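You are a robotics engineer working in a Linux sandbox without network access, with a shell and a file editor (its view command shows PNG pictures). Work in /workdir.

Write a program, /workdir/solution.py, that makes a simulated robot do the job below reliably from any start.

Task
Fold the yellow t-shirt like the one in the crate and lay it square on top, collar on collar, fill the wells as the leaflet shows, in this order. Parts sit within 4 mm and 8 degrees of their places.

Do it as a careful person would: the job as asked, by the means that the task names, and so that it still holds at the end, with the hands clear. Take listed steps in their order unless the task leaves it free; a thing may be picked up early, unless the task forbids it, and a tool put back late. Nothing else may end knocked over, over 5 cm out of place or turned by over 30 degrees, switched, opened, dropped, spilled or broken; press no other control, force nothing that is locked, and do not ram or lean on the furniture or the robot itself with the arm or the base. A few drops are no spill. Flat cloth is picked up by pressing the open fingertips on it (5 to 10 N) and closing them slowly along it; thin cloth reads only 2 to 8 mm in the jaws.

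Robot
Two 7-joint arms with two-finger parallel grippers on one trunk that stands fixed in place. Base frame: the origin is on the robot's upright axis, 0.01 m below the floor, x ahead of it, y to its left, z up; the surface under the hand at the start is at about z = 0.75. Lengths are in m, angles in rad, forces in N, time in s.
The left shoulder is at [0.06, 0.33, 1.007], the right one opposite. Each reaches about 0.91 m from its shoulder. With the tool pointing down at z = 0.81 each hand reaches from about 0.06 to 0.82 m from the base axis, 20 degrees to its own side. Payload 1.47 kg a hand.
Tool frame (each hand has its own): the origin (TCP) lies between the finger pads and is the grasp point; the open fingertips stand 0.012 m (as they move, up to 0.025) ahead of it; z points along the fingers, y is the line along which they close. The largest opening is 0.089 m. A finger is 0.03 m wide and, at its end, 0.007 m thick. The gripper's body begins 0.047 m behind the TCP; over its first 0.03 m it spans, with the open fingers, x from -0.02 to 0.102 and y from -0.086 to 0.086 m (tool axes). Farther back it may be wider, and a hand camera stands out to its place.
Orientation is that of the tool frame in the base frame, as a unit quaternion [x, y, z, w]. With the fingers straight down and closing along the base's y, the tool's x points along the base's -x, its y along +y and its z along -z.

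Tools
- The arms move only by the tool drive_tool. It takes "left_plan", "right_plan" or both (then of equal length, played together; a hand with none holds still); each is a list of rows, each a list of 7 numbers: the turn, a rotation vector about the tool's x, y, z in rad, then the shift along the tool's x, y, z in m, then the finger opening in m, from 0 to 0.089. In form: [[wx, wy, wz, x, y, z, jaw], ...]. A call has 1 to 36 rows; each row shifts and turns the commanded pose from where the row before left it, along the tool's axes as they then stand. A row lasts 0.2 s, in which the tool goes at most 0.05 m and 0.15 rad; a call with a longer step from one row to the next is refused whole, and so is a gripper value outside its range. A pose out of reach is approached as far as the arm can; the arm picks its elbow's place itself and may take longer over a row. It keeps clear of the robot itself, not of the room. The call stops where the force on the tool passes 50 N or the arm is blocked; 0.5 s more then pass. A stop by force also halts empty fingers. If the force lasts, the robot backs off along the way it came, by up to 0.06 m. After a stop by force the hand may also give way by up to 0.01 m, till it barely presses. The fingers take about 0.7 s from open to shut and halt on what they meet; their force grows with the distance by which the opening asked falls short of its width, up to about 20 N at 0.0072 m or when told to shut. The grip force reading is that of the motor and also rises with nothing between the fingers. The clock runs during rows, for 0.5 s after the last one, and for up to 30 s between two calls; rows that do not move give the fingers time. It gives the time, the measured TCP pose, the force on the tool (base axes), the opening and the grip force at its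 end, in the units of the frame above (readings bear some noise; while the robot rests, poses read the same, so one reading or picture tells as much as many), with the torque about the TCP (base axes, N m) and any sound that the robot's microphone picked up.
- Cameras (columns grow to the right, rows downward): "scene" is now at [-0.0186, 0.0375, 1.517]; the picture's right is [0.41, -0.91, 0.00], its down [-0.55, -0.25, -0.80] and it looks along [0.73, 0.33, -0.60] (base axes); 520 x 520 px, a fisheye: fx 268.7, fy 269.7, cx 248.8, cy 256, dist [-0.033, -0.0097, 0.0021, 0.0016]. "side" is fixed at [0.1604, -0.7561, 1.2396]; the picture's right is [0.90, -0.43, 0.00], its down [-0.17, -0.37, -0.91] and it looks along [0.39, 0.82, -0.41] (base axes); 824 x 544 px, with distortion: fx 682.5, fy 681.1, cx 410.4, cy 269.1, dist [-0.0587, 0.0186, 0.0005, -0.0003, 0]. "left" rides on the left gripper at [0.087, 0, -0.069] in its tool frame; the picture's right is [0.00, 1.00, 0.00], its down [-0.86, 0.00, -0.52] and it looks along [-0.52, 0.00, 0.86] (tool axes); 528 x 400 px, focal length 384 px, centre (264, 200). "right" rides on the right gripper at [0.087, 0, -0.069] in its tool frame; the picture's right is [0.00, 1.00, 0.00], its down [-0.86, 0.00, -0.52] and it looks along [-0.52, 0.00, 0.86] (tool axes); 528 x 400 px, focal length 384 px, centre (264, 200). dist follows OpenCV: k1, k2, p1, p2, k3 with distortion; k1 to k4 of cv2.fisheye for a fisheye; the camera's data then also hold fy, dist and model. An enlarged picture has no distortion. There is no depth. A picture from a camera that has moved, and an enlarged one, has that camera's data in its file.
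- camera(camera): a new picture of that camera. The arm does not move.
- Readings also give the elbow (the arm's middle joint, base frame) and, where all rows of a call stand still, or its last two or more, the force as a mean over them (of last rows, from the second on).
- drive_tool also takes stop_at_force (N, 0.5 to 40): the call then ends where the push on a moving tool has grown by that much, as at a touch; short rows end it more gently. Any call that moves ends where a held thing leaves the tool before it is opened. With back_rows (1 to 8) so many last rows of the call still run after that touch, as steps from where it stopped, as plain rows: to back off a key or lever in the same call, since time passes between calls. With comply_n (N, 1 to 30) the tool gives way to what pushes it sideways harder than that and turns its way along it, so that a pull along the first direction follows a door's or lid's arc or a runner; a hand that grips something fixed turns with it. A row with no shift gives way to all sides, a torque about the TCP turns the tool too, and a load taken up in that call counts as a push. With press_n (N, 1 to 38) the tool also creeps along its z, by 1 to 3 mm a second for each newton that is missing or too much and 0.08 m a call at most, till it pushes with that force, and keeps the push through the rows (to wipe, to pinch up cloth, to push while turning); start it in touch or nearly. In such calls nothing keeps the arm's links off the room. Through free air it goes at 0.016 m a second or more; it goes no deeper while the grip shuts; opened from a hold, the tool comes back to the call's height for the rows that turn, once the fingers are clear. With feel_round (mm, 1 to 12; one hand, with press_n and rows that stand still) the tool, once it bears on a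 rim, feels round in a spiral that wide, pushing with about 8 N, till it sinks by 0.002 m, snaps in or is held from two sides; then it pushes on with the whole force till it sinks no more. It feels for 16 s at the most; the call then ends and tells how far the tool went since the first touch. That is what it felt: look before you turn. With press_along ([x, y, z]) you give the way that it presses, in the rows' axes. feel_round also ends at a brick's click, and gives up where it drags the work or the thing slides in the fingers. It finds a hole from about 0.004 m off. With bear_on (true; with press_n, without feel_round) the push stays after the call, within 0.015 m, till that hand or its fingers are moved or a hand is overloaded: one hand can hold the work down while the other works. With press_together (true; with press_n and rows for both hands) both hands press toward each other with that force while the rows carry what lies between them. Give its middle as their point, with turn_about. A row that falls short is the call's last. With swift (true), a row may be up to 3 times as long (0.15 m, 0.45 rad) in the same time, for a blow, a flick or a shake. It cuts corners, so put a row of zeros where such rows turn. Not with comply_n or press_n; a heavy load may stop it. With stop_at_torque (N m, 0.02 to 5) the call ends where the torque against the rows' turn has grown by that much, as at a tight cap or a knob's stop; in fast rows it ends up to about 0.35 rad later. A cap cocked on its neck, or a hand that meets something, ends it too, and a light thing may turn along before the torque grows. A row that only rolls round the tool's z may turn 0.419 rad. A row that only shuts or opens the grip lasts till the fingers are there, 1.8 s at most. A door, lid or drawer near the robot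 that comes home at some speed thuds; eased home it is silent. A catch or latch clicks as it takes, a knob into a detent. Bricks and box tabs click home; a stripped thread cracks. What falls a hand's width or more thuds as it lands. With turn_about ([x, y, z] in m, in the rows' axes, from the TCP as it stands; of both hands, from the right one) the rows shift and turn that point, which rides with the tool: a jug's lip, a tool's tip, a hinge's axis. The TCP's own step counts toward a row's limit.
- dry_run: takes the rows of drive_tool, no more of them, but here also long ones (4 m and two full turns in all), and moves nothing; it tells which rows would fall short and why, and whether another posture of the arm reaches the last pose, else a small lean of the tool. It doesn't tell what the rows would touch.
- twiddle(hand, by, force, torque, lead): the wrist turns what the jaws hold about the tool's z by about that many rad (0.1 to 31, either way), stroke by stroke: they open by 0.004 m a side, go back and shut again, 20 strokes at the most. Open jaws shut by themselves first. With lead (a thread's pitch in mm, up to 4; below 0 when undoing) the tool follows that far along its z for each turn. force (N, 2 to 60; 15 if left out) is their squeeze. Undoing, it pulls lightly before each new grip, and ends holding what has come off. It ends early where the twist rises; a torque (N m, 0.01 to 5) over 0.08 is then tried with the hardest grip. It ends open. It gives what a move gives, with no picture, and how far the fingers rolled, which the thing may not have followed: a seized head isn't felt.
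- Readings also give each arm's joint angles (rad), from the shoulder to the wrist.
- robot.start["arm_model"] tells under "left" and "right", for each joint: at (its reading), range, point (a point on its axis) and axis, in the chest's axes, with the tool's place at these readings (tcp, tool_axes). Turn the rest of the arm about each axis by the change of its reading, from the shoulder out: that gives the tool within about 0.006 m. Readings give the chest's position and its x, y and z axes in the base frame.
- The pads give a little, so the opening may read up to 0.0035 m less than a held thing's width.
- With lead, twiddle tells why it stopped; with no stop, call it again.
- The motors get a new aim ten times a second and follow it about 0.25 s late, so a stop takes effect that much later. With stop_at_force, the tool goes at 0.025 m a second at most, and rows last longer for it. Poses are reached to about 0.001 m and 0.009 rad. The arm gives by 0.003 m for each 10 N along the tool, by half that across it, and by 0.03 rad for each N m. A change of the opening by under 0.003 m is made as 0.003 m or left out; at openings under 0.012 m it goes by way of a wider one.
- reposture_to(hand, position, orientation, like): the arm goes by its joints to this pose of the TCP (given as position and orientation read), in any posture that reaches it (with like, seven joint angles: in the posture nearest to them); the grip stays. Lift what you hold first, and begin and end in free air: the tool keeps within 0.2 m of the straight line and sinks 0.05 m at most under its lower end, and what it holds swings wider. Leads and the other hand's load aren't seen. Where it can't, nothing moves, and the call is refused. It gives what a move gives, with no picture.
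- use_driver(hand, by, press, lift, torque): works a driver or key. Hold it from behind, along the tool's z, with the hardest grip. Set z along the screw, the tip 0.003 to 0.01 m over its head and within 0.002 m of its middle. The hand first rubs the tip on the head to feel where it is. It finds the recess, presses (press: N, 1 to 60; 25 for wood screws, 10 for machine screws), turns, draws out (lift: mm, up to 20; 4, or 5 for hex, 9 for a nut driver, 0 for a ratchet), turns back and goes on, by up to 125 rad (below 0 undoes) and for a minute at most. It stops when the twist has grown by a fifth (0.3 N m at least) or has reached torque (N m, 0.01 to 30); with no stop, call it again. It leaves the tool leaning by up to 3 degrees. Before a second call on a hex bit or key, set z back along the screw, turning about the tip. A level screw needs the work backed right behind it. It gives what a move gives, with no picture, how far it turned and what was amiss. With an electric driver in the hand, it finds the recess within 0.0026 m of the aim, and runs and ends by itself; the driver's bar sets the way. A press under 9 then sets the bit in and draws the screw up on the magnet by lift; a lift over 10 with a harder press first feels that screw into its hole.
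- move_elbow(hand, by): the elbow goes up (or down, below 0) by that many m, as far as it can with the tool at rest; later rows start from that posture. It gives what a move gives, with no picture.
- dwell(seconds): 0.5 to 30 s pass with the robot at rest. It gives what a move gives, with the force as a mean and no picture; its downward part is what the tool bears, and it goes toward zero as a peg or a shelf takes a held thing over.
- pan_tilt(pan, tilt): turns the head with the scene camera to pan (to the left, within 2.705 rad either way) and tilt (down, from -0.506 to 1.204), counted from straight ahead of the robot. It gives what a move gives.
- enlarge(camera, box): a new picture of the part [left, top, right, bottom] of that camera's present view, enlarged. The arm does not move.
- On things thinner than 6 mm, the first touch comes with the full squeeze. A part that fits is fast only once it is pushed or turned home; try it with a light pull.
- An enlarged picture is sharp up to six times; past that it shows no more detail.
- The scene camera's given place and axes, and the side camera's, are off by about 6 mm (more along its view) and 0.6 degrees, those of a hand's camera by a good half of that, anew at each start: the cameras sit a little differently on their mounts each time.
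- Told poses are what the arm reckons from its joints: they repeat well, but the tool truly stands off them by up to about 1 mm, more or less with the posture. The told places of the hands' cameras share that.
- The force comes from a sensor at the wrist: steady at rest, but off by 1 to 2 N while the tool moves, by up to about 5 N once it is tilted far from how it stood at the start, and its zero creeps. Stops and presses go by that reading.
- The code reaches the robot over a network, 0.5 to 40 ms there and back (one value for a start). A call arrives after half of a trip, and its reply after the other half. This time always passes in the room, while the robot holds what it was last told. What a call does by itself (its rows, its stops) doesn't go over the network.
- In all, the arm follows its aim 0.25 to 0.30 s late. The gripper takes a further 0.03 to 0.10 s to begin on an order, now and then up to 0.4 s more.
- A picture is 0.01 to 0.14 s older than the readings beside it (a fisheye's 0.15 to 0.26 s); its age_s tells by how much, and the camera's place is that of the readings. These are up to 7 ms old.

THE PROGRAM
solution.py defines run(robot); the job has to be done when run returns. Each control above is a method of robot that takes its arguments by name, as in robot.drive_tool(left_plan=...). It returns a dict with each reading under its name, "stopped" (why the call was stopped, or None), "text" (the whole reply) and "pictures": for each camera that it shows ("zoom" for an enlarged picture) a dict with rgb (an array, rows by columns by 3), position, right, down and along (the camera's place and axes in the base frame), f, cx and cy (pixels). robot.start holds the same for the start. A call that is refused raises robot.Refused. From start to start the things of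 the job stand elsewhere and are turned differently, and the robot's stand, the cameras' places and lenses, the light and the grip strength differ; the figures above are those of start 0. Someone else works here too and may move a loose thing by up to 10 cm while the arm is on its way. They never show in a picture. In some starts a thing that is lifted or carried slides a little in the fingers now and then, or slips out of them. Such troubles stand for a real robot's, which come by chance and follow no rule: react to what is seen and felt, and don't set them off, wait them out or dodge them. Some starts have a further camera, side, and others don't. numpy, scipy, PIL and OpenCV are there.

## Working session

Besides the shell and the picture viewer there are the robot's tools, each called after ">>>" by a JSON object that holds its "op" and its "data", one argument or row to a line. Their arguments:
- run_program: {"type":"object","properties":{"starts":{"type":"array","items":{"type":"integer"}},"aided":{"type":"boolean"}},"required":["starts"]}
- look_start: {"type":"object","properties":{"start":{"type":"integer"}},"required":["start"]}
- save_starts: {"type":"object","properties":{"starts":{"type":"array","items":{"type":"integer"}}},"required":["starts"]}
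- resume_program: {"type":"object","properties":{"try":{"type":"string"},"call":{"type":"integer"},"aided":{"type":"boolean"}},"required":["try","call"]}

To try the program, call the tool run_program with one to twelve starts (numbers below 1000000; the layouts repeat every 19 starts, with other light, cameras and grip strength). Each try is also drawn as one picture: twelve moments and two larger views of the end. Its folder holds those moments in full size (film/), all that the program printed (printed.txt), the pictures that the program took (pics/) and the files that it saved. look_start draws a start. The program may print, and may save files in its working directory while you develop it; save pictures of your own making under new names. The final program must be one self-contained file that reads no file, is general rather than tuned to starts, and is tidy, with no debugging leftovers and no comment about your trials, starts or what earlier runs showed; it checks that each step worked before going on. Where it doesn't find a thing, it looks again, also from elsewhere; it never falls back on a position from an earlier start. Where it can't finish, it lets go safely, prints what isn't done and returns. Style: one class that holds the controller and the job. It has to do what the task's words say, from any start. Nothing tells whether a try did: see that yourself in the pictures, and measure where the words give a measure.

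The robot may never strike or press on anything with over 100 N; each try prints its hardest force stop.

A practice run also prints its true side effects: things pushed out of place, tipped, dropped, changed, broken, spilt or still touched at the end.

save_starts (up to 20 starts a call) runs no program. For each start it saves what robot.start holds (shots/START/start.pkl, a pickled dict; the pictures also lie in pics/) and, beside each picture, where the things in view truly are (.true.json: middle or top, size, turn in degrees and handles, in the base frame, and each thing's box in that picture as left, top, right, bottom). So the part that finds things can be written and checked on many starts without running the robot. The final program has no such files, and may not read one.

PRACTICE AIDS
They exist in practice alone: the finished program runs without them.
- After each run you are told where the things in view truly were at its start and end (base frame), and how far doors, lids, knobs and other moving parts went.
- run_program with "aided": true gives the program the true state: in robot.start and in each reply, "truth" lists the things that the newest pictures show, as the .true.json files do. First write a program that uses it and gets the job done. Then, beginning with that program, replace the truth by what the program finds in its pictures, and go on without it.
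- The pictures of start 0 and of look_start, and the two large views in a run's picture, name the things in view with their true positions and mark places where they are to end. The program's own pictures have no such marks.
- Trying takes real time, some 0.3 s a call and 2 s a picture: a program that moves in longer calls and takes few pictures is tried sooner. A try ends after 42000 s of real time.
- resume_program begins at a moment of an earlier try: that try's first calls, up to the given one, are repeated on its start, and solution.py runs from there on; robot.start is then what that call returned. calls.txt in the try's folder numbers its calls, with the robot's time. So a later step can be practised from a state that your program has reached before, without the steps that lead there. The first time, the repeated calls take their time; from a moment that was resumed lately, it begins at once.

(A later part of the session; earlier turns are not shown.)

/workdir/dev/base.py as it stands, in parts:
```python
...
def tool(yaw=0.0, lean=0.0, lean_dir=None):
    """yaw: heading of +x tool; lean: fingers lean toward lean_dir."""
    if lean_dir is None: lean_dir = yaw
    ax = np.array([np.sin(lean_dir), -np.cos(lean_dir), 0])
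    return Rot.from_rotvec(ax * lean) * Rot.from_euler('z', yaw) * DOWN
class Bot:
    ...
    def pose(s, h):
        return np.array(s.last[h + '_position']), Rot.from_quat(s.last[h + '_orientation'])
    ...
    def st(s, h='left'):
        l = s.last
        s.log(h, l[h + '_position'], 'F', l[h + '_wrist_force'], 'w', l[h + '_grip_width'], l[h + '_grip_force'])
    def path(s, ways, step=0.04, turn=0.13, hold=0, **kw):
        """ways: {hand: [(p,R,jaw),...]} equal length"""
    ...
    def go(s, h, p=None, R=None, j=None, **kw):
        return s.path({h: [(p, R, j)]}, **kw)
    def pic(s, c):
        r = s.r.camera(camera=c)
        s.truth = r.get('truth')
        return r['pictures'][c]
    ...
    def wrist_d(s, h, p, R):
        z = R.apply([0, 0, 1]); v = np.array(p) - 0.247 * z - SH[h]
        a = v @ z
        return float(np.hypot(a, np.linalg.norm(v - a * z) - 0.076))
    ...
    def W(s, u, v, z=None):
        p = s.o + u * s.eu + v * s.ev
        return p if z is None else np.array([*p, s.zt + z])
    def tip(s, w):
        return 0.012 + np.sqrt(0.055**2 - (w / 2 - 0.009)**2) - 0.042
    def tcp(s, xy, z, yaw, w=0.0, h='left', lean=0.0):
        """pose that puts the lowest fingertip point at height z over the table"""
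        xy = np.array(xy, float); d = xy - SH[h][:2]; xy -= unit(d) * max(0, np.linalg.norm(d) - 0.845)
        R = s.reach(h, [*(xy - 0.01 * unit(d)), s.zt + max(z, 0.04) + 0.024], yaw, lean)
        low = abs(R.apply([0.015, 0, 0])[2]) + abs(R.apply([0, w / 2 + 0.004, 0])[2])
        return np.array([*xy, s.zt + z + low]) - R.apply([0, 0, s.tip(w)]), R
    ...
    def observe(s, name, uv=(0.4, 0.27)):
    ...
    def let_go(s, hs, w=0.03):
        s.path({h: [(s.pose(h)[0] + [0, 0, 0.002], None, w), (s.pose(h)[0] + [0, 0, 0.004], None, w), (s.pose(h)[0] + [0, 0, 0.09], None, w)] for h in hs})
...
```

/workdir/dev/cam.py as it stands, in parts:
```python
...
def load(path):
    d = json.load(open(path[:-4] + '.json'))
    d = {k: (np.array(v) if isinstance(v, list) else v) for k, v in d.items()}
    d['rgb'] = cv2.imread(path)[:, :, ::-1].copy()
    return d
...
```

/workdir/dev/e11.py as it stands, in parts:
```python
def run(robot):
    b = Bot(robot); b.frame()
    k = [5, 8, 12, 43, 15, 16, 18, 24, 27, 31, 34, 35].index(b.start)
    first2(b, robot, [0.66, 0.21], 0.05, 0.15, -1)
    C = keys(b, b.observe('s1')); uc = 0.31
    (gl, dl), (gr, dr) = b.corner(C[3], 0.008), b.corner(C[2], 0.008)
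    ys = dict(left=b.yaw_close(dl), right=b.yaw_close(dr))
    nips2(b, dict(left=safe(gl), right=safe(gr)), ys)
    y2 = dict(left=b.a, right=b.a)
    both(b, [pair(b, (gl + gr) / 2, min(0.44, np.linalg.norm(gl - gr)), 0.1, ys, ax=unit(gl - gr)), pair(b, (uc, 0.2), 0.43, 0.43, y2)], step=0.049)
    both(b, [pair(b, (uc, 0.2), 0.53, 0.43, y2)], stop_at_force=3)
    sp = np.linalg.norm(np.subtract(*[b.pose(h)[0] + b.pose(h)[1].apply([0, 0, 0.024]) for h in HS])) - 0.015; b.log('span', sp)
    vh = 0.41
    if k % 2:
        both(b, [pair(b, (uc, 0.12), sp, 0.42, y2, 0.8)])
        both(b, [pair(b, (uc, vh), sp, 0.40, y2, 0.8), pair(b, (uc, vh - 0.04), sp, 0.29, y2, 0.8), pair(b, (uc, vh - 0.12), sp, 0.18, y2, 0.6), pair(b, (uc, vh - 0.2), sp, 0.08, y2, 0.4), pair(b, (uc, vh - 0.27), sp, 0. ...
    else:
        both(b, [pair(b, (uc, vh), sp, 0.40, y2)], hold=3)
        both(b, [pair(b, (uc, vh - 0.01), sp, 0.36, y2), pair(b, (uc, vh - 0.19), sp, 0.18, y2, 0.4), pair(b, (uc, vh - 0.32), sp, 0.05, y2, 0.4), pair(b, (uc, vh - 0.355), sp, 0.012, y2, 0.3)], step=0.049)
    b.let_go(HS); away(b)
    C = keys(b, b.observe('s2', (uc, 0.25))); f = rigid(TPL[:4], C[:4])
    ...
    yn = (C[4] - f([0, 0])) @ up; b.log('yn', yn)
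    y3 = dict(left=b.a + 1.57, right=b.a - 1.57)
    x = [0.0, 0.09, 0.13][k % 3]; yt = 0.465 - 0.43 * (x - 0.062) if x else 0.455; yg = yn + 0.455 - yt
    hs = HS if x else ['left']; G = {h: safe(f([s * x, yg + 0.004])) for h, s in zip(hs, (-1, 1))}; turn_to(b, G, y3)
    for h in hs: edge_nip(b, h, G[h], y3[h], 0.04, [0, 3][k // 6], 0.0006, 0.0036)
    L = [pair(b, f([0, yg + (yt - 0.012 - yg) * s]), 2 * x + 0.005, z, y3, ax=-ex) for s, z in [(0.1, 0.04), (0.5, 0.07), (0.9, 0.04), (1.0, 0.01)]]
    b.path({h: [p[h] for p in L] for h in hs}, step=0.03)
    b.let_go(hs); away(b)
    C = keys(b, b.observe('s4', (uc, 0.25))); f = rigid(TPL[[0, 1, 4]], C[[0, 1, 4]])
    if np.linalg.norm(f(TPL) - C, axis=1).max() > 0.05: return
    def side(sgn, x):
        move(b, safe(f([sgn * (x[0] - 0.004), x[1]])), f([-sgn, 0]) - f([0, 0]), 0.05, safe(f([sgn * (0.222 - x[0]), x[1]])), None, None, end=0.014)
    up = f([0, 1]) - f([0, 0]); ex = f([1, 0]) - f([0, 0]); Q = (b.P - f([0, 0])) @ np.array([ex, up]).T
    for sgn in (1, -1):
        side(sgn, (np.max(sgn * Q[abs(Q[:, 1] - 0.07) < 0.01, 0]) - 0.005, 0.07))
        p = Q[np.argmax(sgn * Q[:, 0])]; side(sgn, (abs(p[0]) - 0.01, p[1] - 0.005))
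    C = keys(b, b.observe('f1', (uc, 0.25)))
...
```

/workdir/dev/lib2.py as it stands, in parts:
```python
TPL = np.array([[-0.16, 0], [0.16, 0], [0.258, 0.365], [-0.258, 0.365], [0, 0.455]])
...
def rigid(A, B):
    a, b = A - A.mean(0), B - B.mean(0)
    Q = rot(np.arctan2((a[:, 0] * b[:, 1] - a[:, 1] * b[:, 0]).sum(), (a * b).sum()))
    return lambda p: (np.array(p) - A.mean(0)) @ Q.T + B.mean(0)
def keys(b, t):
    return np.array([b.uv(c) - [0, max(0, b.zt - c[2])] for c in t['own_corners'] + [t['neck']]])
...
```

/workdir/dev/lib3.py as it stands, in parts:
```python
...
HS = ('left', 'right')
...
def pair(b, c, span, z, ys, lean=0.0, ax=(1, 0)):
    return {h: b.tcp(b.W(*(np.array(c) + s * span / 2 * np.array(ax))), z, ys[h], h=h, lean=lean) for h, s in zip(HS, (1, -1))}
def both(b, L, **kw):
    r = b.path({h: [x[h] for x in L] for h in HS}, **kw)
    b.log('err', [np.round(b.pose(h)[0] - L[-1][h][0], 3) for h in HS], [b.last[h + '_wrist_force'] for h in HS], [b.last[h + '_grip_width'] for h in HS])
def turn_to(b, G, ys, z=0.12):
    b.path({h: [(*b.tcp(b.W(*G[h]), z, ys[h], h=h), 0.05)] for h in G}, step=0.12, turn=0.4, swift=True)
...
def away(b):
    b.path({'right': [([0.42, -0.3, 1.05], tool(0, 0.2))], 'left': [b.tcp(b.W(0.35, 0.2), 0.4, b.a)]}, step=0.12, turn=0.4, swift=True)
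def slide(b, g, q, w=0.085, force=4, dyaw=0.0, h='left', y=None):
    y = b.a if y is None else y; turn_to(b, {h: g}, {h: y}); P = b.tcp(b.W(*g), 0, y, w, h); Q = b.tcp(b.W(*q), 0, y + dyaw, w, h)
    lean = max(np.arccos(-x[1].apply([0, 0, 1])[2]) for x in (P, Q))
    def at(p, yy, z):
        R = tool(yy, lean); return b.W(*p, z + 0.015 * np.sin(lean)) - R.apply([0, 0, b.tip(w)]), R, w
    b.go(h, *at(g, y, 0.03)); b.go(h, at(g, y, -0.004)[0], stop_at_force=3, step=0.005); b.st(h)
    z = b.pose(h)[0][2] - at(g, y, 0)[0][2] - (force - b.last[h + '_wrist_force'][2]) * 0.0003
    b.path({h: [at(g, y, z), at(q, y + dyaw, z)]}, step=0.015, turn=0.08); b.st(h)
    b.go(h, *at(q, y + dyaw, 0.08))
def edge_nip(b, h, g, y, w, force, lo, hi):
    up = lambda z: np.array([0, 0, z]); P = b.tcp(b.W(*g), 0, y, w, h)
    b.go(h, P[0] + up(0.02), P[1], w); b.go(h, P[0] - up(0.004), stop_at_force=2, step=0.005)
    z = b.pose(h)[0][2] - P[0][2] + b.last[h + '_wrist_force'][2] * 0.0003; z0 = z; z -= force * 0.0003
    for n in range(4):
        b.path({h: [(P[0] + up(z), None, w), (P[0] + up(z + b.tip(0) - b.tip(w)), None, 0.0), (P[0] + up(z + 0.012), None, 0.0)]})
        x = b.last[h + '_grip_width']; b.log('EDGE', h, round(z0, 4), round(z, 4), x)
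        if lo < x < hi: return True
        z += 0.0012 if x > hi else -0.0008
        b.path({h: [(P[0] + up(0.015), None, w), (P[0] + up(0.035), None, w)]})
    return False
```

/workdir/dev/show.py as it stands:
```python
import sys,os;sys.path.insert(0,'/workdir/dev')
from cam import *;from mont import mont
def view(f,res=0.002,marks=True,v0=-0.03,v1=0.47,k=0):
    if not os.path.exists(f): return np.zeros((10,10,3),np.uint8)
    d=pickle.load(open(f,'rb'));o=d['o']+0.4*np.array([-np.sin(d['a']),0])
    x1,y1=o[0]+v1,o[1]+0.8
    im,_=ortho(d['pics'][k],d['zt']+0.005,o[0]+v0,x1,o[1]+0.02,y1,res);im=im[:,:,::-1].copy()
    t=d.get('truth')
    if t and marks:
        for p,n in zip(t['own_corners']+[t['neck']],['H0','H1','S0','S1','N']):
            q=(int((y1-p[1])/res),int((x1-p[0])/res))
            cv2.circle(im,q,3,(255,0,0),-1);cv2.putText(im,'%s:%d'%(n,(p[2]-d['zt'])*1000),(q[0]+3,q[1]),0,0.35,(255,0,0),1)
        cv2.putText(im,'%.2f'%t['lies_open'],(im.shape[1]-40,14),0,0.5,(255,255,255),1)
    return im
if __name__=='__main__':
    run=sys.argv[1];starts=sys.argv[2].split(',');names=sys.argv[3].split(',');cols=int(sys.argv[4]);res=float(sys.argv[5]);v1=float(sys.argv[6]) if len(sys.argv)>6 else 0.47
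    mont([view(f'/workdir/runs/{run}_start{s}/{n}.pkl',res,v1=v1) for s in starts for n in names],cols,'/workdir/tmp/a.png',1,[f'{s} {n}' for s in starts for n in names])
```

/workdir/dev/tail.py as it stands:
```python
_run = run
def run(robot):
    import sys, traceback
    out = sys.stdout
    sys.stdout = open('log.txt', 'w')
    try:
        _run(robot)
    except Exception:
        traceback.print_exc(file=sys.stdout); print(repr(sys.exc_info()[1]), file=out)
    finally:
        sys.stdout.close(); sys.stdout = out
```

View /workdir/tmp/a.png

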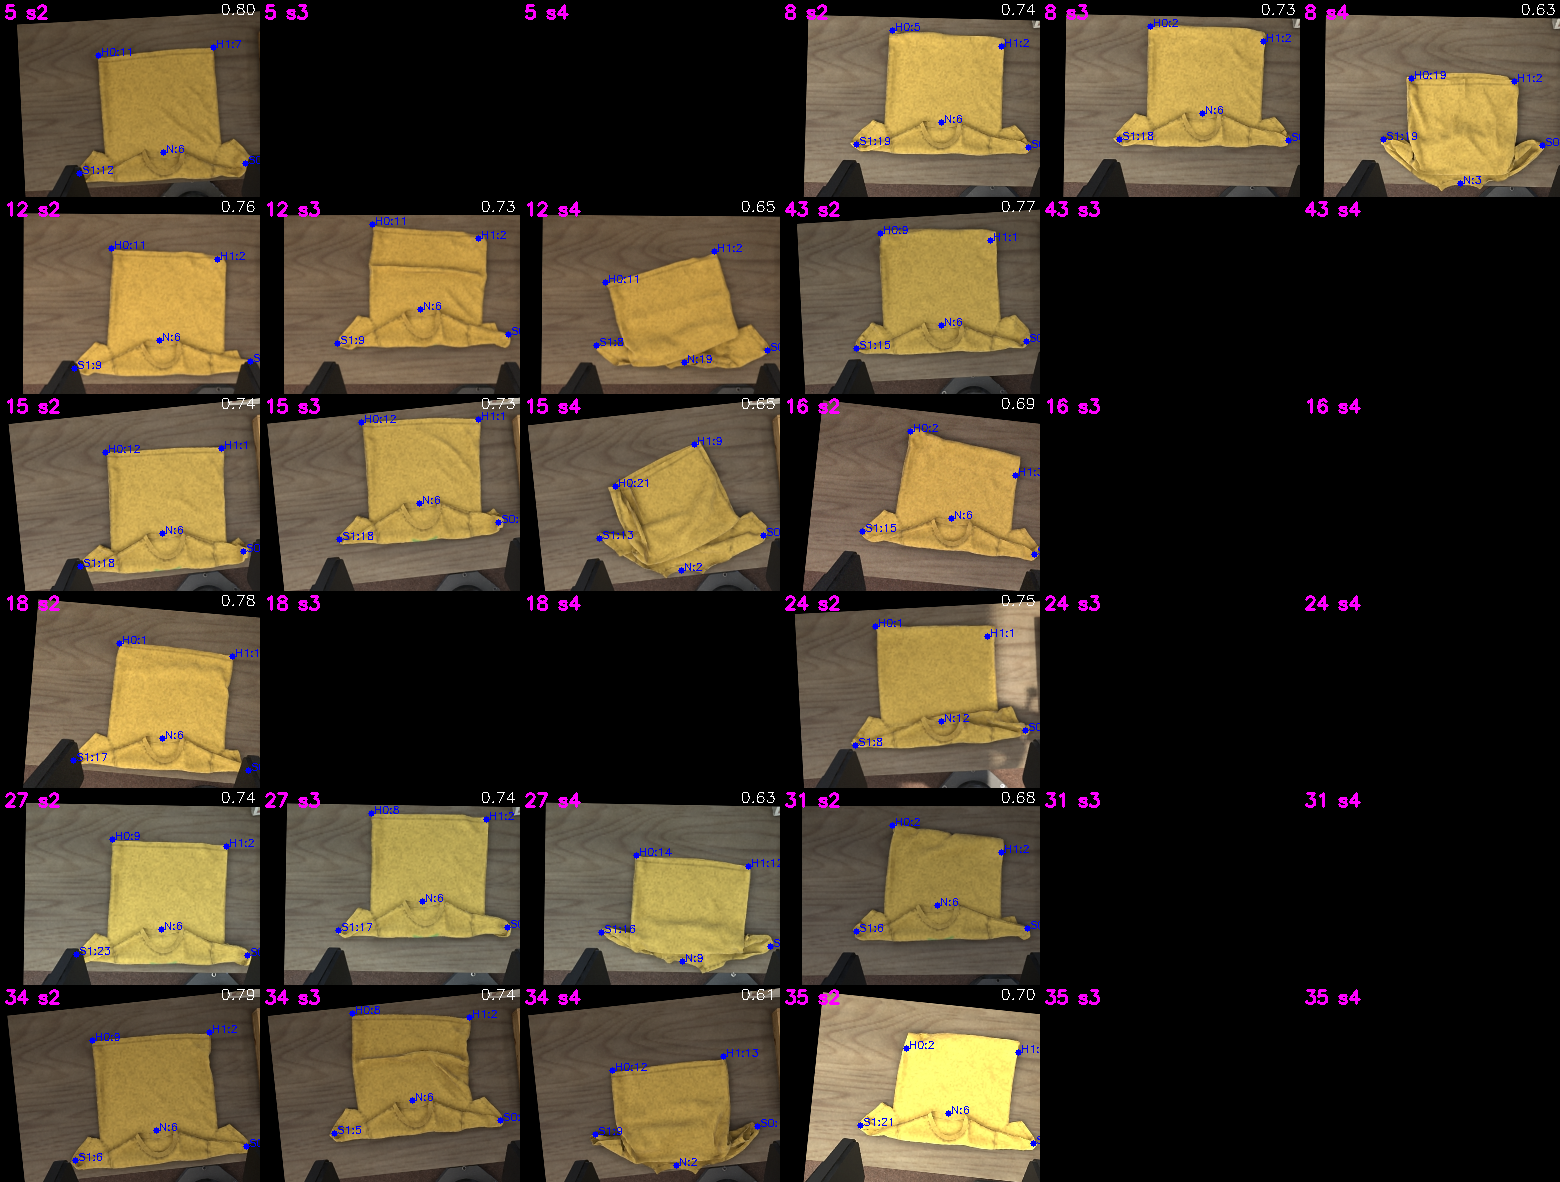

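```bash
cd /workdir
python3 - <<'E'
s=open('/workdir/dev/lib3.py').read()
a=s.index('def slide'); z=s.index('def edge_nip')
s=s[:a]+'''def press(b, g, q, w=0.085, force=4, dyaw=0.0, h='left', y=None):
    y = b.a if y is None else y; turn_to(b, {h: g}, {h: y}); lean = 0.0
    def at(p, yy, z):
        R = tool(yy, lean); return b.W(*p, z + 0.015 * np.sin(lean)) - R.apply([0, 0, b.tip(w)]), R, w
    while lean < 1 and max(b.wrist_d(h, *at(g, y, 0)[:2]), b.wrist_d(h, *at(q, y + dyaw, 0)[:2])) > 0.63: lean += 0.04
    b.go(h, *at(g, y, 0.025)); b.go(h, at(g, y, -0.004)[0], stop_at_force=3, step=0.005); b.st(h)
    z = b.pose(h)[0][2] - at(g, y, 0)[0][2] - (force - b.last[h + '_wrist_force'][2]) * 0.0003
    b.go(h, *at(g, y, z)); b.st(h)
    def finish(step=0.015):
        b.path({h: [at(q, y + dyaw, z)]}, step=step, turn=0.08); b.st(h)
        b.go(h, *at(q, y + dyaw, 0.08))
    return finish
'''+s[z:]
open('/workdir/dev/lib3.py','w').write(s)
s=open('/workdir/dev/e11.py').read()
a=s.index('    vh = 0.41'); z=s.index("    C = keys(b, b.observe('s4'")
s=s[:a]+'''    vh = 0.375
    both(b, [pair(b, (uc, vh), sp, 0.40, y2)], hold=3)
    both(b, [pair(b, (uc, vh - 0.01), sp, 0.36, y2), pair(b, (uc, vh - 0.19), sp, 0.18, y2, 0.4), pair(b, (uc, vh - 0.32), sp, 0.05, y2, 0.4), pair(b, (uc, vh - 0.355), sp, 0.012, y2, 0.3)], step=0.049)
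    b.let_go(HS); away(b)
    C = keys(b, b.observe('s2', (uc, 0.25))); f = rigid(TPL[:4], C[:4])
    if np.linalg.norm(f(TPL[:4]) - C[:4], axis=1).max() > 0.05: return
    up = f([0, 1]) - f([0, 0]); yn = (C[4] - f([0, 0])) @ up
    g = f([0, 0.09]); D = 0.025 - f([0, 0.47])[1]
    fin = press(b, g, g + [0, D], force=7)
    if k % 3 < 2:
        g = f([0, yn + [0.02, -0.03][k % 3]]); press(b, g, np.array([g[0], -0.06]), h='right', force=[1.5, 3][k // 6], y=b.a - np.pi)(0.025)
    else:
        g = f([0.075, yn + 0.035]); y = b.a - 1.57; turn_to(b, dict(right=g), dict(right=y))
        edge_nip(b, 'right', g, y, 0.035, 2, 0.0006, 0.0052)
        b.path({'right': [b.tcp(b.W(g[0], v), z, y, h='right') for v, z in [(0.04, 0.05), (0, 0.06), (-0.04, 0.02)]]}); b.let_go(['right'])
    b.pic('scene')
    fin(); away(b)
'''+s[z:]
s=s.replace('uc = 0.31','uc = 0.33')
open('/workdir/dev/e12.py','w').write(s)
E
cat dev/cam.py dev/base.py dev/lib2.py dev/lib3.py dev/e12.py dev/tail.py > solution.py; python3 -c "import solution"; head -3 runs/013_start8/log.txt | cut -c1-120; python3 - <<'E'
import pickle
d=pickle.load(open('/workdir/shots/5/start.pkl','rb'))
import json
for h in ('left','right'):
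    print(json.dumps(d['arm_model'][h],default=lambda x:x.tolist()))
E
```

```text
[1|0.0] {'centre': [0.677, 0.432, 0.76], 'top_z': 0.814, 'own_corners': [[0.619, 0.421, 0.739], [0.654, 0.462, 0.735], [
[3|3.4] right [-0.744, -0.813, 0.428, 2.342, 0.44, 1.297, -0.457]
[5|6.6] left [-0.574, -0.571, 0.38, 2.201, 0.374, 0.963, -0.33]
{"at": [0.64088, -0.19356, 0.03718, 1.90014, 0.0075, 1.43466, -2.46406], "range": [[-3.05433, 3.05433], [-2.02458, 2.05949], [-3.05433, 3.05433], [-0.05236, 3.15905], [-3.05433, 3.05433], [-1.65806, 3.10669], [-3.05433, 3.05433]], "point": [[0.06, 0.33, 0.0], [0.06, 0.33, 0.0], [0.0148, 0.3637, 0.2875], [0.0549, 0.3313, 0.2976], [0.3274, 0.1119, 0.328], [0.3274, 0.1119, 0.328], [0.3867, 0.0643, 0.231]], "axis": [[0.0, 0.0, -1.0], [0.5979, 0.8016, 0.0], [0.1541, -0.115, -0.9813], [0.6267, 0.7792, 0.0071], [-0.7726, 0.6202, 0.1356], [0.626, 0.7799, -0.0002], [0.0001, 0.0002, 1.0]], "slides": [false, false, false, false, false, false, false], "tcp": [0.3867, 0.0643, 0.0812], "tool_axes": [[-1.0, -0.0013, 0.0001], [-0.0013, 1.0, -0.0002], [-0.0001, -0.0002, -1.0]]}
{"at": [1.4022, -0.84945, -0.97808, 2.22128, -0.67405, 1.5029, -2.46144], "range": [[-3.05433, 3.05433], [-2.02458, 2.05949], [-3.05433, 3.05433], [-0.05236, 3.15905], [-3.05433, 3.05433], [-1.65806, 3.10669], [-3.05433, 3.05433]], "point": [[0.06, -0.33, 0.0], [0.06, -0.33, 0.0], [0.0231, -0.5469, 0.1935], [0.0693, -0.5351, 0.2155], [0.3686, -0.3555, 0.2533], [0.3686, -0.3555, 0.2533], [0.4279, -0.3076, 0.1564]], "axis": [[0.0, 0.0, 1.0], [-0.9858, 0.1678, 0.0], [-0.126, -0.7403, 0.6604], [-0.4588, 0.6337, 0.6228], [0.7762, 0.627, -0.0661], [-0.6284, 0.7779, 0.0001], [0.0012, 0.0011, -1.0]], "slides": [false, false, false, false, false, false, false], "tcp": [0.4281, -0.3074, 0.0066],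 "tool_axes": [[-1.0, 0.0007, -0.0012], [0.0007, 1.0, 0.0011], [0.0012, 0.0011, -1.0]]}
```

```bash
cd /workdir && sed -i 's/y=b.a - np.pi)/y=b.a + np.pi)/' dev/e12.py && python3 - <<'E'
s=open('/workdir/dev/e12.py').read()
s=s.replace("    if k % 3 < 2:\n","    turn_to(b, dict(right=(0.1, 0.0)), dict(right=1.3), 0.25)\n    if k % 3 < 2:\n").replace("    fin(); away(b)","    turn_to(b, dict(right=(0.1, 0.0)), dict(right=1.0), 0.25); fin(); away(b)").replace("y = b.a - 1.57; turn_to","y = b.a + 1.57; turn_to")
open('/workdir/dev/e12.py','w').write(s)
E
cat dev/cam.py dev/base.py dev/lib2.py dev/lib3.py dev/e12.py dev/tail.py > solution.py; python3 -c "import solution"
```

```text
(no output)
```

>>> {"op": "run_program", "data": {
  "starts": [5,8,12,43,15,16,18,24,27,31,34,35],
  "aided": true
}}

```text
start 5: the program ran to its end; ended at 96 s after 63 calls; force stops 0; side effects: none; picture: runs/014_start5/film.png
truly, at the start (base frame, m): yellow t-shirt middle [0.538, 0.395, 0.775], its own corners (two of the hem, then the upper outer ends) [[0.483, 0.374, 0.754], [0.511, 0.419, 0.751], [0.547, 0.361, 0.75], [0.542, 0.541, 0.756]], the middle of its top edge [0.58, 0.431, 0.751], 21% lying open; coffee tin middle [0.506, -0.328, 0.796], turned 65.0 degrees; honey jar middle [0.484, -0.128, 0.781], turned -164.0 degrees; nut tin middle [0.595, -0.529, 0.777], turned 84.0 degrees; soap carton middle [0.477, -0.244, 0.784], turned -68.0 degrees; folded yellow t-shirt middle [0.708, -0.233, 0.767], turned -88.0 degrees; gift crate middle [0.713, -0.282, 0.767], turned -87.0 degrees
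truly, at the end (base frame, m): yellow t-shirt middle [0.64, 0.232, 0.754], its own corners (two of the hem, then the upper outer ends) [[0.865, 0.408, 0.754], [0.868, 0.057, 0.754], [0.556, -0.025, 0.764], [0.512, 0.48, 0.772]], the middle of its top edge [0.607, 0.246, 0.755], 75% lying open; coffee tin middle [0.506, -0.328, 0.796], turned 65.0 degrees; honey jar middle [0.484, -0.128, 0.781], turned -164.0 degrees; nut tin middle [0.595, -0.529, 0.777], turned 84.0 degrees; soap carton middle [0.477, -0.244, 0.784], turned -68.0 degrees; folded yellow t-shirt middle [0.708, -0.233, 0.767], turned -88.0 degrees; gift crate middle [0.713, -0.282, 0.767], turned -87.0 degrees

start 8: the program ran to its end; ended at 94 s after 65 calls; force stops 0; side effects: none; picture: runs/014_start8/film.png
truly, at the start (base frame, m): yellow t-shirt middle [0.677, 0.432, 0.76], its own corners (two of the hem, then the upper outer ends) [[0.619, 0.421, 0.739], [0.654, 0.462, 0.735], [0.68, 0.398, 0.734], [0.706, 0.576, 0.74]], the middle of its top edge [0.724, 0.462, 0.735], 20% lying open; coffee tin middle [0.507, -0.034, 0.781], turned 165.0 degrees; honey jar middle [0.474, -0.312, 0.766], turned 176.0 degrees; nut tin middle [0.489, -0.451, 0.761], turned 61.0 degrees; soap carton middle [0.504, -0.11, 0.768], turned -134.0 degrees; folded yellow t-shirt middle [0.704, -0.153, 0.752], turned -92.0 degrees; gift crate middle [0.706, -0.203, 0.751], turned -91.0 degrees
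truly, at the end (base frame, m): yellow t-shirt middle [0.674, 0.316, 0.738], its own corners (two of the hem, then the upper outer ends) [[0.909, 0.493, 0.745], [0.903, 0.144, 0.744], [0.572, 0.067, 0.751], [0.545, 0.572, 0.749]], the middle of its top edge [0.633, 0.321, 0.739], 77% lying open; coffee tin middle [0.507, -0.034, 0.781], turned 165.0 degrees; honey jar middle [0.474, -0.312, 0.766], turned 176.0 degrees; nut tin middle [0.489, -0.451, 0.761], turned 61.0 degrees; soap carton middle [0.504, -0.11, 0.768], turned -134.0 degrees; gift crate middle [0.706, -0.203, 0.751], turned -91.0 degrees; folded yellow t-shirt middle [0.704, -0.153, 0.752], turned -92.0 degrees

start 12: the program ran to its end; ended at 102 s after 65 calls; force stops 0; side effects: none; picture: runs/014_start12/film.png
truly, at the start (base frame, m): yellow t-shirt middle [0.618, 0.437, 0.761], its own corners (two of the hem, then the upper outer ends) [[0.559, 0.428, 0.74], [0.597, 0.467, 0.737], [0.619, 0.402, 0.736], [0.654, 0.578, 0.742]], the middle of its top edge [0.667, 0.463, 0.737], 20% lying open; coffee tin middle [0.539, -0.23, 0.782], turned -155.0 degrees; honey jar middle [0.549, -0.112, 0.767], turned 104.0 degrees; nut tin middle [0.532, -0.397, 0.763], turned -76.0 degrees; soap carton middle [0.554, -0.036, 0.77], turned 80.0 degrees; gift crate middle [0.748, -0.157, 0.753], turned -90.0 degrees; folded yellow t-shirt middle [0.744, -0.108, 0.753], turned -90.0 degrees
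truly, at the end (base frame, m): yellow t-shirt middle [0.688, 0.35, 0.739], its own corners (two of the hem, then the upper outer ends) [[0.94, 0.512, 0.74], [0.91, 0.159, 0.737], [0.537, 0.11, 0.749], [0.583, 0.614, 0.753]], the middle of its top edge [0.581, 0.36, 0.748], 83% lying open; coffee tin middle [0.539, -0.23, 0.782], turned -155.0 degrees; honey jar middle [0.549, -0.112, 0.767], turned 104.0 degrees; nut tin middle [0.532, -0.397, 0.763], turned -76.0 degrees; soap carton middle [0.554, -0.036, 0.77], turned 80.0 degrees

start 43: the program ran to its end; ended at 147 s after 89 calls; force stops 0; side effects: none; picture: runs/014_start43/film.png
truly, at the start (base frame, m): yellow t-shirt middle [0.538, 0.395, 0.768], its own corners (two of the hem, then the upper outer ends) [[0.483, 0.374, 0.747], [0.511, 0.419, 0.743], [0.547, 0.361, 0.743], [0.542, 0.541, 0.749]], the middle of its top edge [0.58, 0.431, 0.743], 21% lying open; coffee tin middle [0.506, -0.328, 0.789], turned 65.0 degrees; honey jar middle [0.484, -0.128, 0.774], turned -164.0 degrees; nut tin middle [0.595, -0.529, 0.77], turned 84.0 degrees; soap carton middle [0.477, -0.244, 0.777], turned -68.0 degrees; gift crate middle [0.713, -0.282, 0.76], turned -87.0 degrees; folded yellow t-shirt middle [0.708, -0.233, 0.76], turned -88.0 degrees
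truly, at the end (base frame, m): yellow t-shirt middle [0.649, 0.227, 0.747], its own corners (two of the hem, then the upper outer ends) [[0.877, 0.309, 0.757], [0.854, 0.152, 0.765], [0.564, -0.033, 0.746], [0.549, 0.486, 0.747]], the middle of its top edge [0.439, 0.223, 0.749], 77% lying open; coffee tin middle [0.506, -0.328, 0.789], turned 65.0 degrees; honey jar middle [0.484, -0.128, 0.774], turned -164.0 degrees; nut tin middle [0.595, -0.529, 0.77], turned 84.0 degrees; soap carton middle [0.477, -0.244, 0.777], turned -68.0 degrees; folded yellow t-shirt middle [0.708, -0.233, 0.76], turned -88.0 degrees; gift crate middle [0.713, -0.282, 0.76], turned -87.0 degrees
NameError("name 'y3' is not defined")

start 15: the program ran to its end; ended at 104 s after 63 calls; force stops 0; side effects: none; picture: runs/014_start15/film.png
truly, at the start (base frame, m): yellow t-shirt middle [0.639, 0.482, 0.775], its own corners (two of the hem, then the upper outer ends) [[0.589, 0.449, 0.754], [0.607, 0.5, 0.75], [0.655, 0.451, 0.75], [0.612, 0.625, 0.756]], the middle of its top edge [0.672, 0.527, 0.75], 20% lying open; coffee tin middle [0.524, -0.252, 0.796], turned -132.0 degrees; honey jar middle [0.527, -0.062, 0.781], turned 51.0 degrees; nut tin middle [0.542, -0.396, 0.777], turned 108.0 degrees; soap carton middle [0.551, -0.134, 0.784], turned -106.0 degrees; folded yellow t-shirt middle [0.741, -0.117, 0.767], turned -84.0 degrees; gift crate middle [0.75, -0.166, 0.767], turned -84.0 degrees
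truly, at the end (base frame, m): yellow t-shirt middle [0.65, 0.344, 0.754], its own corners (two of the hem, then the upper outer ends) [[0.878, 0.531, 0.753], [0.884, 0.192, 0.75], [0.557, 0.085, 0.762], [0.513, 0.596, 0.769]], the middle of its top edge [0.571, 0.336, 0.769], 78% lying open; coffee tin middle [0.524, -0.252, 0.796], turned -132.0 degrees; honey jar middle [0.527, -0.062, 0.781], turned 51.0 degrees; nut tin middle [0.542, -0.396, 0.777], turned 108.0 degrees; soap carton middle [0.551, -0.134, 0.784], turned -106.0 degrees

start 16: the program ran to its end; ended at 142 s after 89 calls; force stops 0; side effects: none; picture: runs/014_start16/film.png
truly, at the start (base frame, m): yellow t-shirt middle [0.749, 0.433, 0.762], its own corners (two of the hem, then the upper outer ends) [[0.69, 0.421, 0.741], [0.726, 0.462, 0.737], [0.752, 0.398, 0.736], [0.777, 0.576, 0.742]], the middle of its top edge [0.796, 0.462, 0.737], 20% lying open; coffee tin middle [0.473, -0.254, 0.783], turned 105.0 degrees; honey jar middle [0.522, -0.085, 0.768], turned -67.0 degrees; nut tin middle [0.495, -0.425, 0.763], turned 93.0 degrees; soap carton middle [0.525, -0.177, 0.77], turned -113.0 degrees; folded yellow t-shirt middle [0.721, -0.213, 0.754], turned -96.0 degrees; gift crate middle [0.718, -0.262, 0.753], turned -96.0 degrees
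truly, at the end (base frame, m): yellow t-shirt middle [0.736, 0.247, 0.742], its own corners (two of the hem, then the upper outer ends) [[0.981, 0.265, 0.755], [0.924, 0.134, 0.755], [0.607, 0.01, 0.741], [0.704, 0.491, 0.747]], the middle of its top edge [0.523, 0.276, 0.743], 72% lying open; coffee tin middle [0.473, -0.254, 0.783], turned 105.0 degrees; honey jar middle [0.522, -0.085, 0.768], turned -67.0 degrees; nut tin middle [0.495, -0.425, 0.763], turned 93.0 degrees; soap carton middle [0.525, -0.177, 0.77], turned -113.0 degrees; gift crate middle [0.718, -0.262, 0.753], turned -96.0 degrees; folded yellow t-shirt middle [0.721, -0.213, 0.754], turned -96.0 degrees
NameError("name 'y3' is not defined")

start 18: the program ran to its end; ended at 101 s after 63 calls; force stops 1, the hardest at 59 N; side effects: none; picture: runs/014_start18/film.png
truly, at the start (base frame, m): yellow t-shirt middle [0.765, 0.374, 0.758], its own corners (two of the hem, then the upper outer ends) [[0.713, 0.346, 0.737], [0.734, 0.395, 0.733], [0.778, 0.342, 0.733], [0.75, 0.519, 0.739]], the middle of its top edge [0.801, 0.416, 0.733], 20% lying open; coffee tin middle [0.542, -0.307, 0.779], turned -84.0 degrees; honey jar middle [0.545, -0.045, 0.764], turned -33.0 degrees; nut tin middle [0.521, -0.49, 0.76], turned -94.0 degrees; soap carton middle [0.53, -0.183, 0.767], turned 57.0 degrees; gift crate middle [0.75, -0.266, 0.75], turned -95.0 degrees; folded yellow t-shirt middle [0.751, -0.216, 0.75], turned -95.0 degrees
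truly, at the end (base frame, m): yellow t-shirt middle [0.725, 0.236, 0.737], its own corners (two of the hem, then the upper outer ends) [[0.976, 0.379, 0.743], [0.923, 0.029, 0.733], [0.603, -0.005, 0.744], [0.64, 0.505, 0.75]], the middle of its top edge [0.702, 0.249, 0.738], 75% lying open; coffee tin middle [0.542, -0.307, 0.779], turned -84.0 degrees; honey jar middle [0.545, -0.045, 0.764], turned -33.0 degrees; nut tin middle [0.521, -0.49, 0.76], turned -94.0 degrees; soap carton middle [0.53, -0.183, 0.767], turned 57.0 degrees

start 24: the program ran to its end; ended at 93 s after 63 calls; force stops 0; side effects: none; picture: runs/014_start24/film.png
truly, at the start (base frame, m): yellow t-shirt middle [0.538, 0.395, 0.77], its own corners (two of the hem, then the upper outer ends) [[0.483, 0.374, 0.749], [0.511, 0.419, 0.745], [0.547, 0.361, 0.745], [0.542, 0.541, 0.751]], the middle of its top edge [0.58, 0.431, 0.745], 21% lying open; coffee tin middle [0.506, -0.328, 0.791], turned 65.0 degrees; honey jar middle [0.484, -0.128, 0.776], turned -164.0 degrees; nut tin middle [0.595, -0.529, 0.772], turned 84.0 degrees; soap carton middle [0.477, -0.244, 0.779], turned -68.0 degrees; gift crate middle [0.713, -0.282, 0.762], turned -87.0 degrees; folded yellow t-shirt middle [0.708, -0.233, 0.762], turned -88.0 degrees
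truly, at the end (base frame, m): yellow t-shirt middle [0.648, 0.238, 0.749], its own corners (two of the hem, then the upper outer ends) [[0.85, 0.427, 0.745], [0.894, 0.077, 0.754], [0.543, -0.02, 0.754], [0.507, 0.486, 0.761]], the middle of its top edge [0.602, 0.235, 0.75], 77% lying open; coffee tin middle [0.506, -0.328, 0.791], turned 65.0 degrees; honey jar middle [0.484, -0.128, 0.776], turned -164.0 degrees; nut tin middle [0.595, -0.529, 0.772], turned 84.0 degrees; soap carton middle [0.477, -0.244, 0.779], turned -68.0 degrees; folded yellow t-shirt middle [0.708, -0.233, 0.762], turned -88.0 degrees; gift crate middle [0.713, -0.282, 0.762], turned -87.0 degrees

start 27: the program ran to its end; ended at 104 s after 71 calls; force stops 0; side effects: none; picture: runs/014_start27/film.png
truly, at the start (base frame, m): yellow t-shirt middle [0.677, 0.432, 0.768], its own corners (two of the hem, then the upper outer ends) [[0.619, 0.421, 0.748], [0.654, 0.462, 0.744], [0.68, 0.398, 0.743], [0.706, 0.576, 0.749]], the middle of its top edge [0.724, 0.462, 0.744], 20% lying open; coffee tin middle [0.507, -0.034, 0.789], turned 165.0 degrees; honey jar middle [0.474, -0.312, 0.774], turned 176.0 degrees; nut tin middle [0.489, -0.451, 0.77], turned 61.0 degrees; soap carton middle [0.504, -0.11, 0.777], turned -134.0 degrees; gift crate middle [0.706, -0.203, 0.76], turned -91.0 degrees; folded yellow t-shirt middle [0.704, -0.153, 0.76], turned -92.0 degrees
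truly, at the end (base frame, m): yellow t-shirt middle [0.668, 0.319, 0.747], its own corners (two of the hem, then the upper outer ends) [[0.914, 0.481, 0.752], [0.888, 0.142, 0.75], [0.566, 0.069, 0.758], [0.549, 0.581, 0.754]], the middle of its top edge [0.63, 0.335, 0.748], 76% lying open; coffee tin middle [0.507, -0.034, 0.789], turned 165.0 degrees; honey jar middle [0.474, -0.312, 0.774], turned 176.0 degrees; nut tin middle [0.489, -0.451, 0.77], turned 61.0 degrees; soap carton middle [0.504, -0.11, 0.777], turned -134.0 degrees; gift crate middle [0.706, -0.203, 0.76], turned -91.0 degrees; folded yellow t-shirt middle [0.704, -0.153, 0.76], turned -92.0 degrees

start 31: the program ran to its end; ended at 98 s after 63 calls; force stops 0; side effects: none; picture: runs/014_start31/film.png
truly, at the start (base frame, m): yellow t-shirt middle [0.618, 0.437, 0.759], its own corners (two of the hem, then the upper outer ends) [[0.559, 0.428, 0.738], [0.597, 0.467, 0.734], [0.619, 0.402, 0.733], [0.654, 0.578, 0.739]], the middle of its top edge [0.667, 0.463, 0.734], 20% lying open; coffee tin middle [0.539, -0.23, 0.78], turned -155.0 degrees; honey jar middle [0.549, -0.112, 0.765], turned 104.0 degrees; nut tin middle [0.532, -0.397, 0.76], turned -76.0 degrees; soap carton middle [0.554, -0.036, 0.767], turned 80.0 degrees; folded yellow t-shirt middle [0.744, -0.108, 0.751], turned -90.0 degrees; gift crate middle [0.748, -0.157, 0.75], turned -90.0 degrees
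truly, at the end (base frame, m): yellow t-shirt middle [0.696, 0.341, 0.737], its own corners (two of the hem, then the upper outer ends) [[0.935, 0.52, 0.74], [0.927, 0.162, 0.737], [0.583, 0.124, 0.745], [0.592, 0.599, 0.751]], the middle of its top edge [0.648, 0.329, 0.738], 77% lying open; coffee tin middle [0.539, -0.23, 0.78], turned -155.0 degrees; honey jar middle [0.549, -0.112, 0.765], turned 104.0 degrees; nut tin middle [0.532, -0.397, 0.76], turned -76.0 degrees; soap carton middle [0.554, -0.036, 0.767], turned 80.0 degrees

start 34: the program ran to its end; ended at 94 s after 63 calls; force stops 0; side effects: none; picture: runs/014_start34/film.png
truly, at the start (base frame, m): yellow t-shirt middle [0.639, 0.482, 0.768], its own corners (two of the hem, then the upper outer ends) [[0.589, 0.449, 0.747], [0.607, 0.5, 0.743], [0.655, 0.451, 0.742], [0.612, 0.625, 0.748]], the middle of its top edge [0.672, 0.527, 0.743], 20% lying open; coffee tin middle [0.524, -0.252, 0.789], turned -132.0 degrees; honey jar middle [0.527, -0.062, 0.774], turned 51.0 degrees; nut tin middle [0.542, -0.396, 0.769], turned 108.0 degrees; soap carton middle [0.551, -0.134, 0.776], turned -106.0 degrees; gift crate middle [0.75, -0.166, 0.759], turned -84.0 degrees; folded yellow t-shirt middle [0.741, -0.117, 0.76], turned -84.0 degrees
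truly, at the end (base frame, m): yellow t-shirt middle [0.652, 0.342, 0.746], its own corners (two of the hem, then the upper outer ends) [[0.873, 0.524, 0.751], [0.903, 0.185, 0.743], [0.556, 0.076, 0.759], [0.501, 0.582, 0.757]], the middle of its top edge [0.603, 0.34, 0.747], 79% lying open; coffee tin middle [0.524, -0.252, 0.789], turned -132.0 degrees; honey jar middle [0.527, -0.062, 0.774], turned 51.0 degrees; nut tin middle [0.542, -0.396, 0.769], turned 108.0 degrees; soap carton middle [0.551, -0.134, 0.776], turned -106.0 degrees

start 35: the program ran to its end; ended at 108 s after 70 calls; force stops 0; side effects: none; picture: runs/014_start35/film.png
truly, at the start (base frame, m): yellow t-shirt middle [0.749, 0.433, 0.774], its own corners (two of the hem, then the upper outer ends) [[0.69, 0.421, 0.753], [0.726, 0.462, 0.749], [0.752, 0.398, 0.748], [0.777, 0.576, 0.754]], the middle of its top edge [0.796, 0.462, 0.749], 20% lying open; coffee tin middle [0.473, -0.254, 0.795], turned 105.0 degrees; honey jar middle [0.522, -0.085, 0.78], turned -67.0 degrees; nut tin middle [0.495, -0.425, 0.775], turned 93.0 degrees; soap carton middle [0.525, -0.177, 0.782], turned -113.0 degrees
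truly, at the end (base frame, m): yellow t-shirt middle [0.725, 0.262, 0.753], its own corners (two of the hem, then the upper outer ends) [[0.965, 0.416, 0.756], [0.933, 0.063, 0.751], [0.603, 0.013, 0.763], [0.625, 0.525, 0.754]], the middle of its top edge [0.69, 0.265, 0.77], 77% lying open; coffee tin middle [0.473, -0.254, 0.795], turned 105.0 degrees; honey jar middle [0.522, -0.085, 0.78], turned -67.0 degrees; nut tin middle [0.495, -0.425, 0.775], turned 93.0 degrees; soap carton middle [0.525, -0.177, 0.782], turned -113.0 degrees; gift crate middle [0.718, -0.262, 0.765], turned -96.0 degrees; folded yellow t-shirt middle [0.721, -0.213, 0.766], turned -96.0 degrees
```

```bash
cd /workdir && for s in 5 8 12 43 15 16 18 24 27 31 34 35; do echo $s $(grep -h 'EDGE\|STOP' runs/014_start$s/log.txt | cut -d' ' -f2- | cut -c1-70); done; python3 dev/show.py 014 5,8,12,43,15,16,18,24,27,31,34,35 s4,f1,f2 6 0.003 0.56
```

```text
5
8 STOP stopped in row 2 (left hand): the held thing left the tool; the c
12 STOP stopped in row 3 (right hand): the held thing left the tool; the EDGE right 0.003 0.0024 0.0 EDGE right 0.003 0.0016 0.0019
43
15
16 EDGE right 0.007 0.0064 0.0032
18 STOP stopped in row 4 (right hand): the force on the tool passed its l
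24
27 EDGE right 0.2513 0.2507 0.0348 EDGE right 0.2513 0.2519 0.0348 EDGE right 0.2513 0.2531 0.0348 EDGE right 0.2513 0.2543 0.0348
31
34
35 EDGE right 0.1086 0.108 0.0 EDGE right 0.1086 0.1072 0.0 EDGE right 0.1086 0.1064 0.0347 EDGE right 0.1086 0.1076 0.0
```

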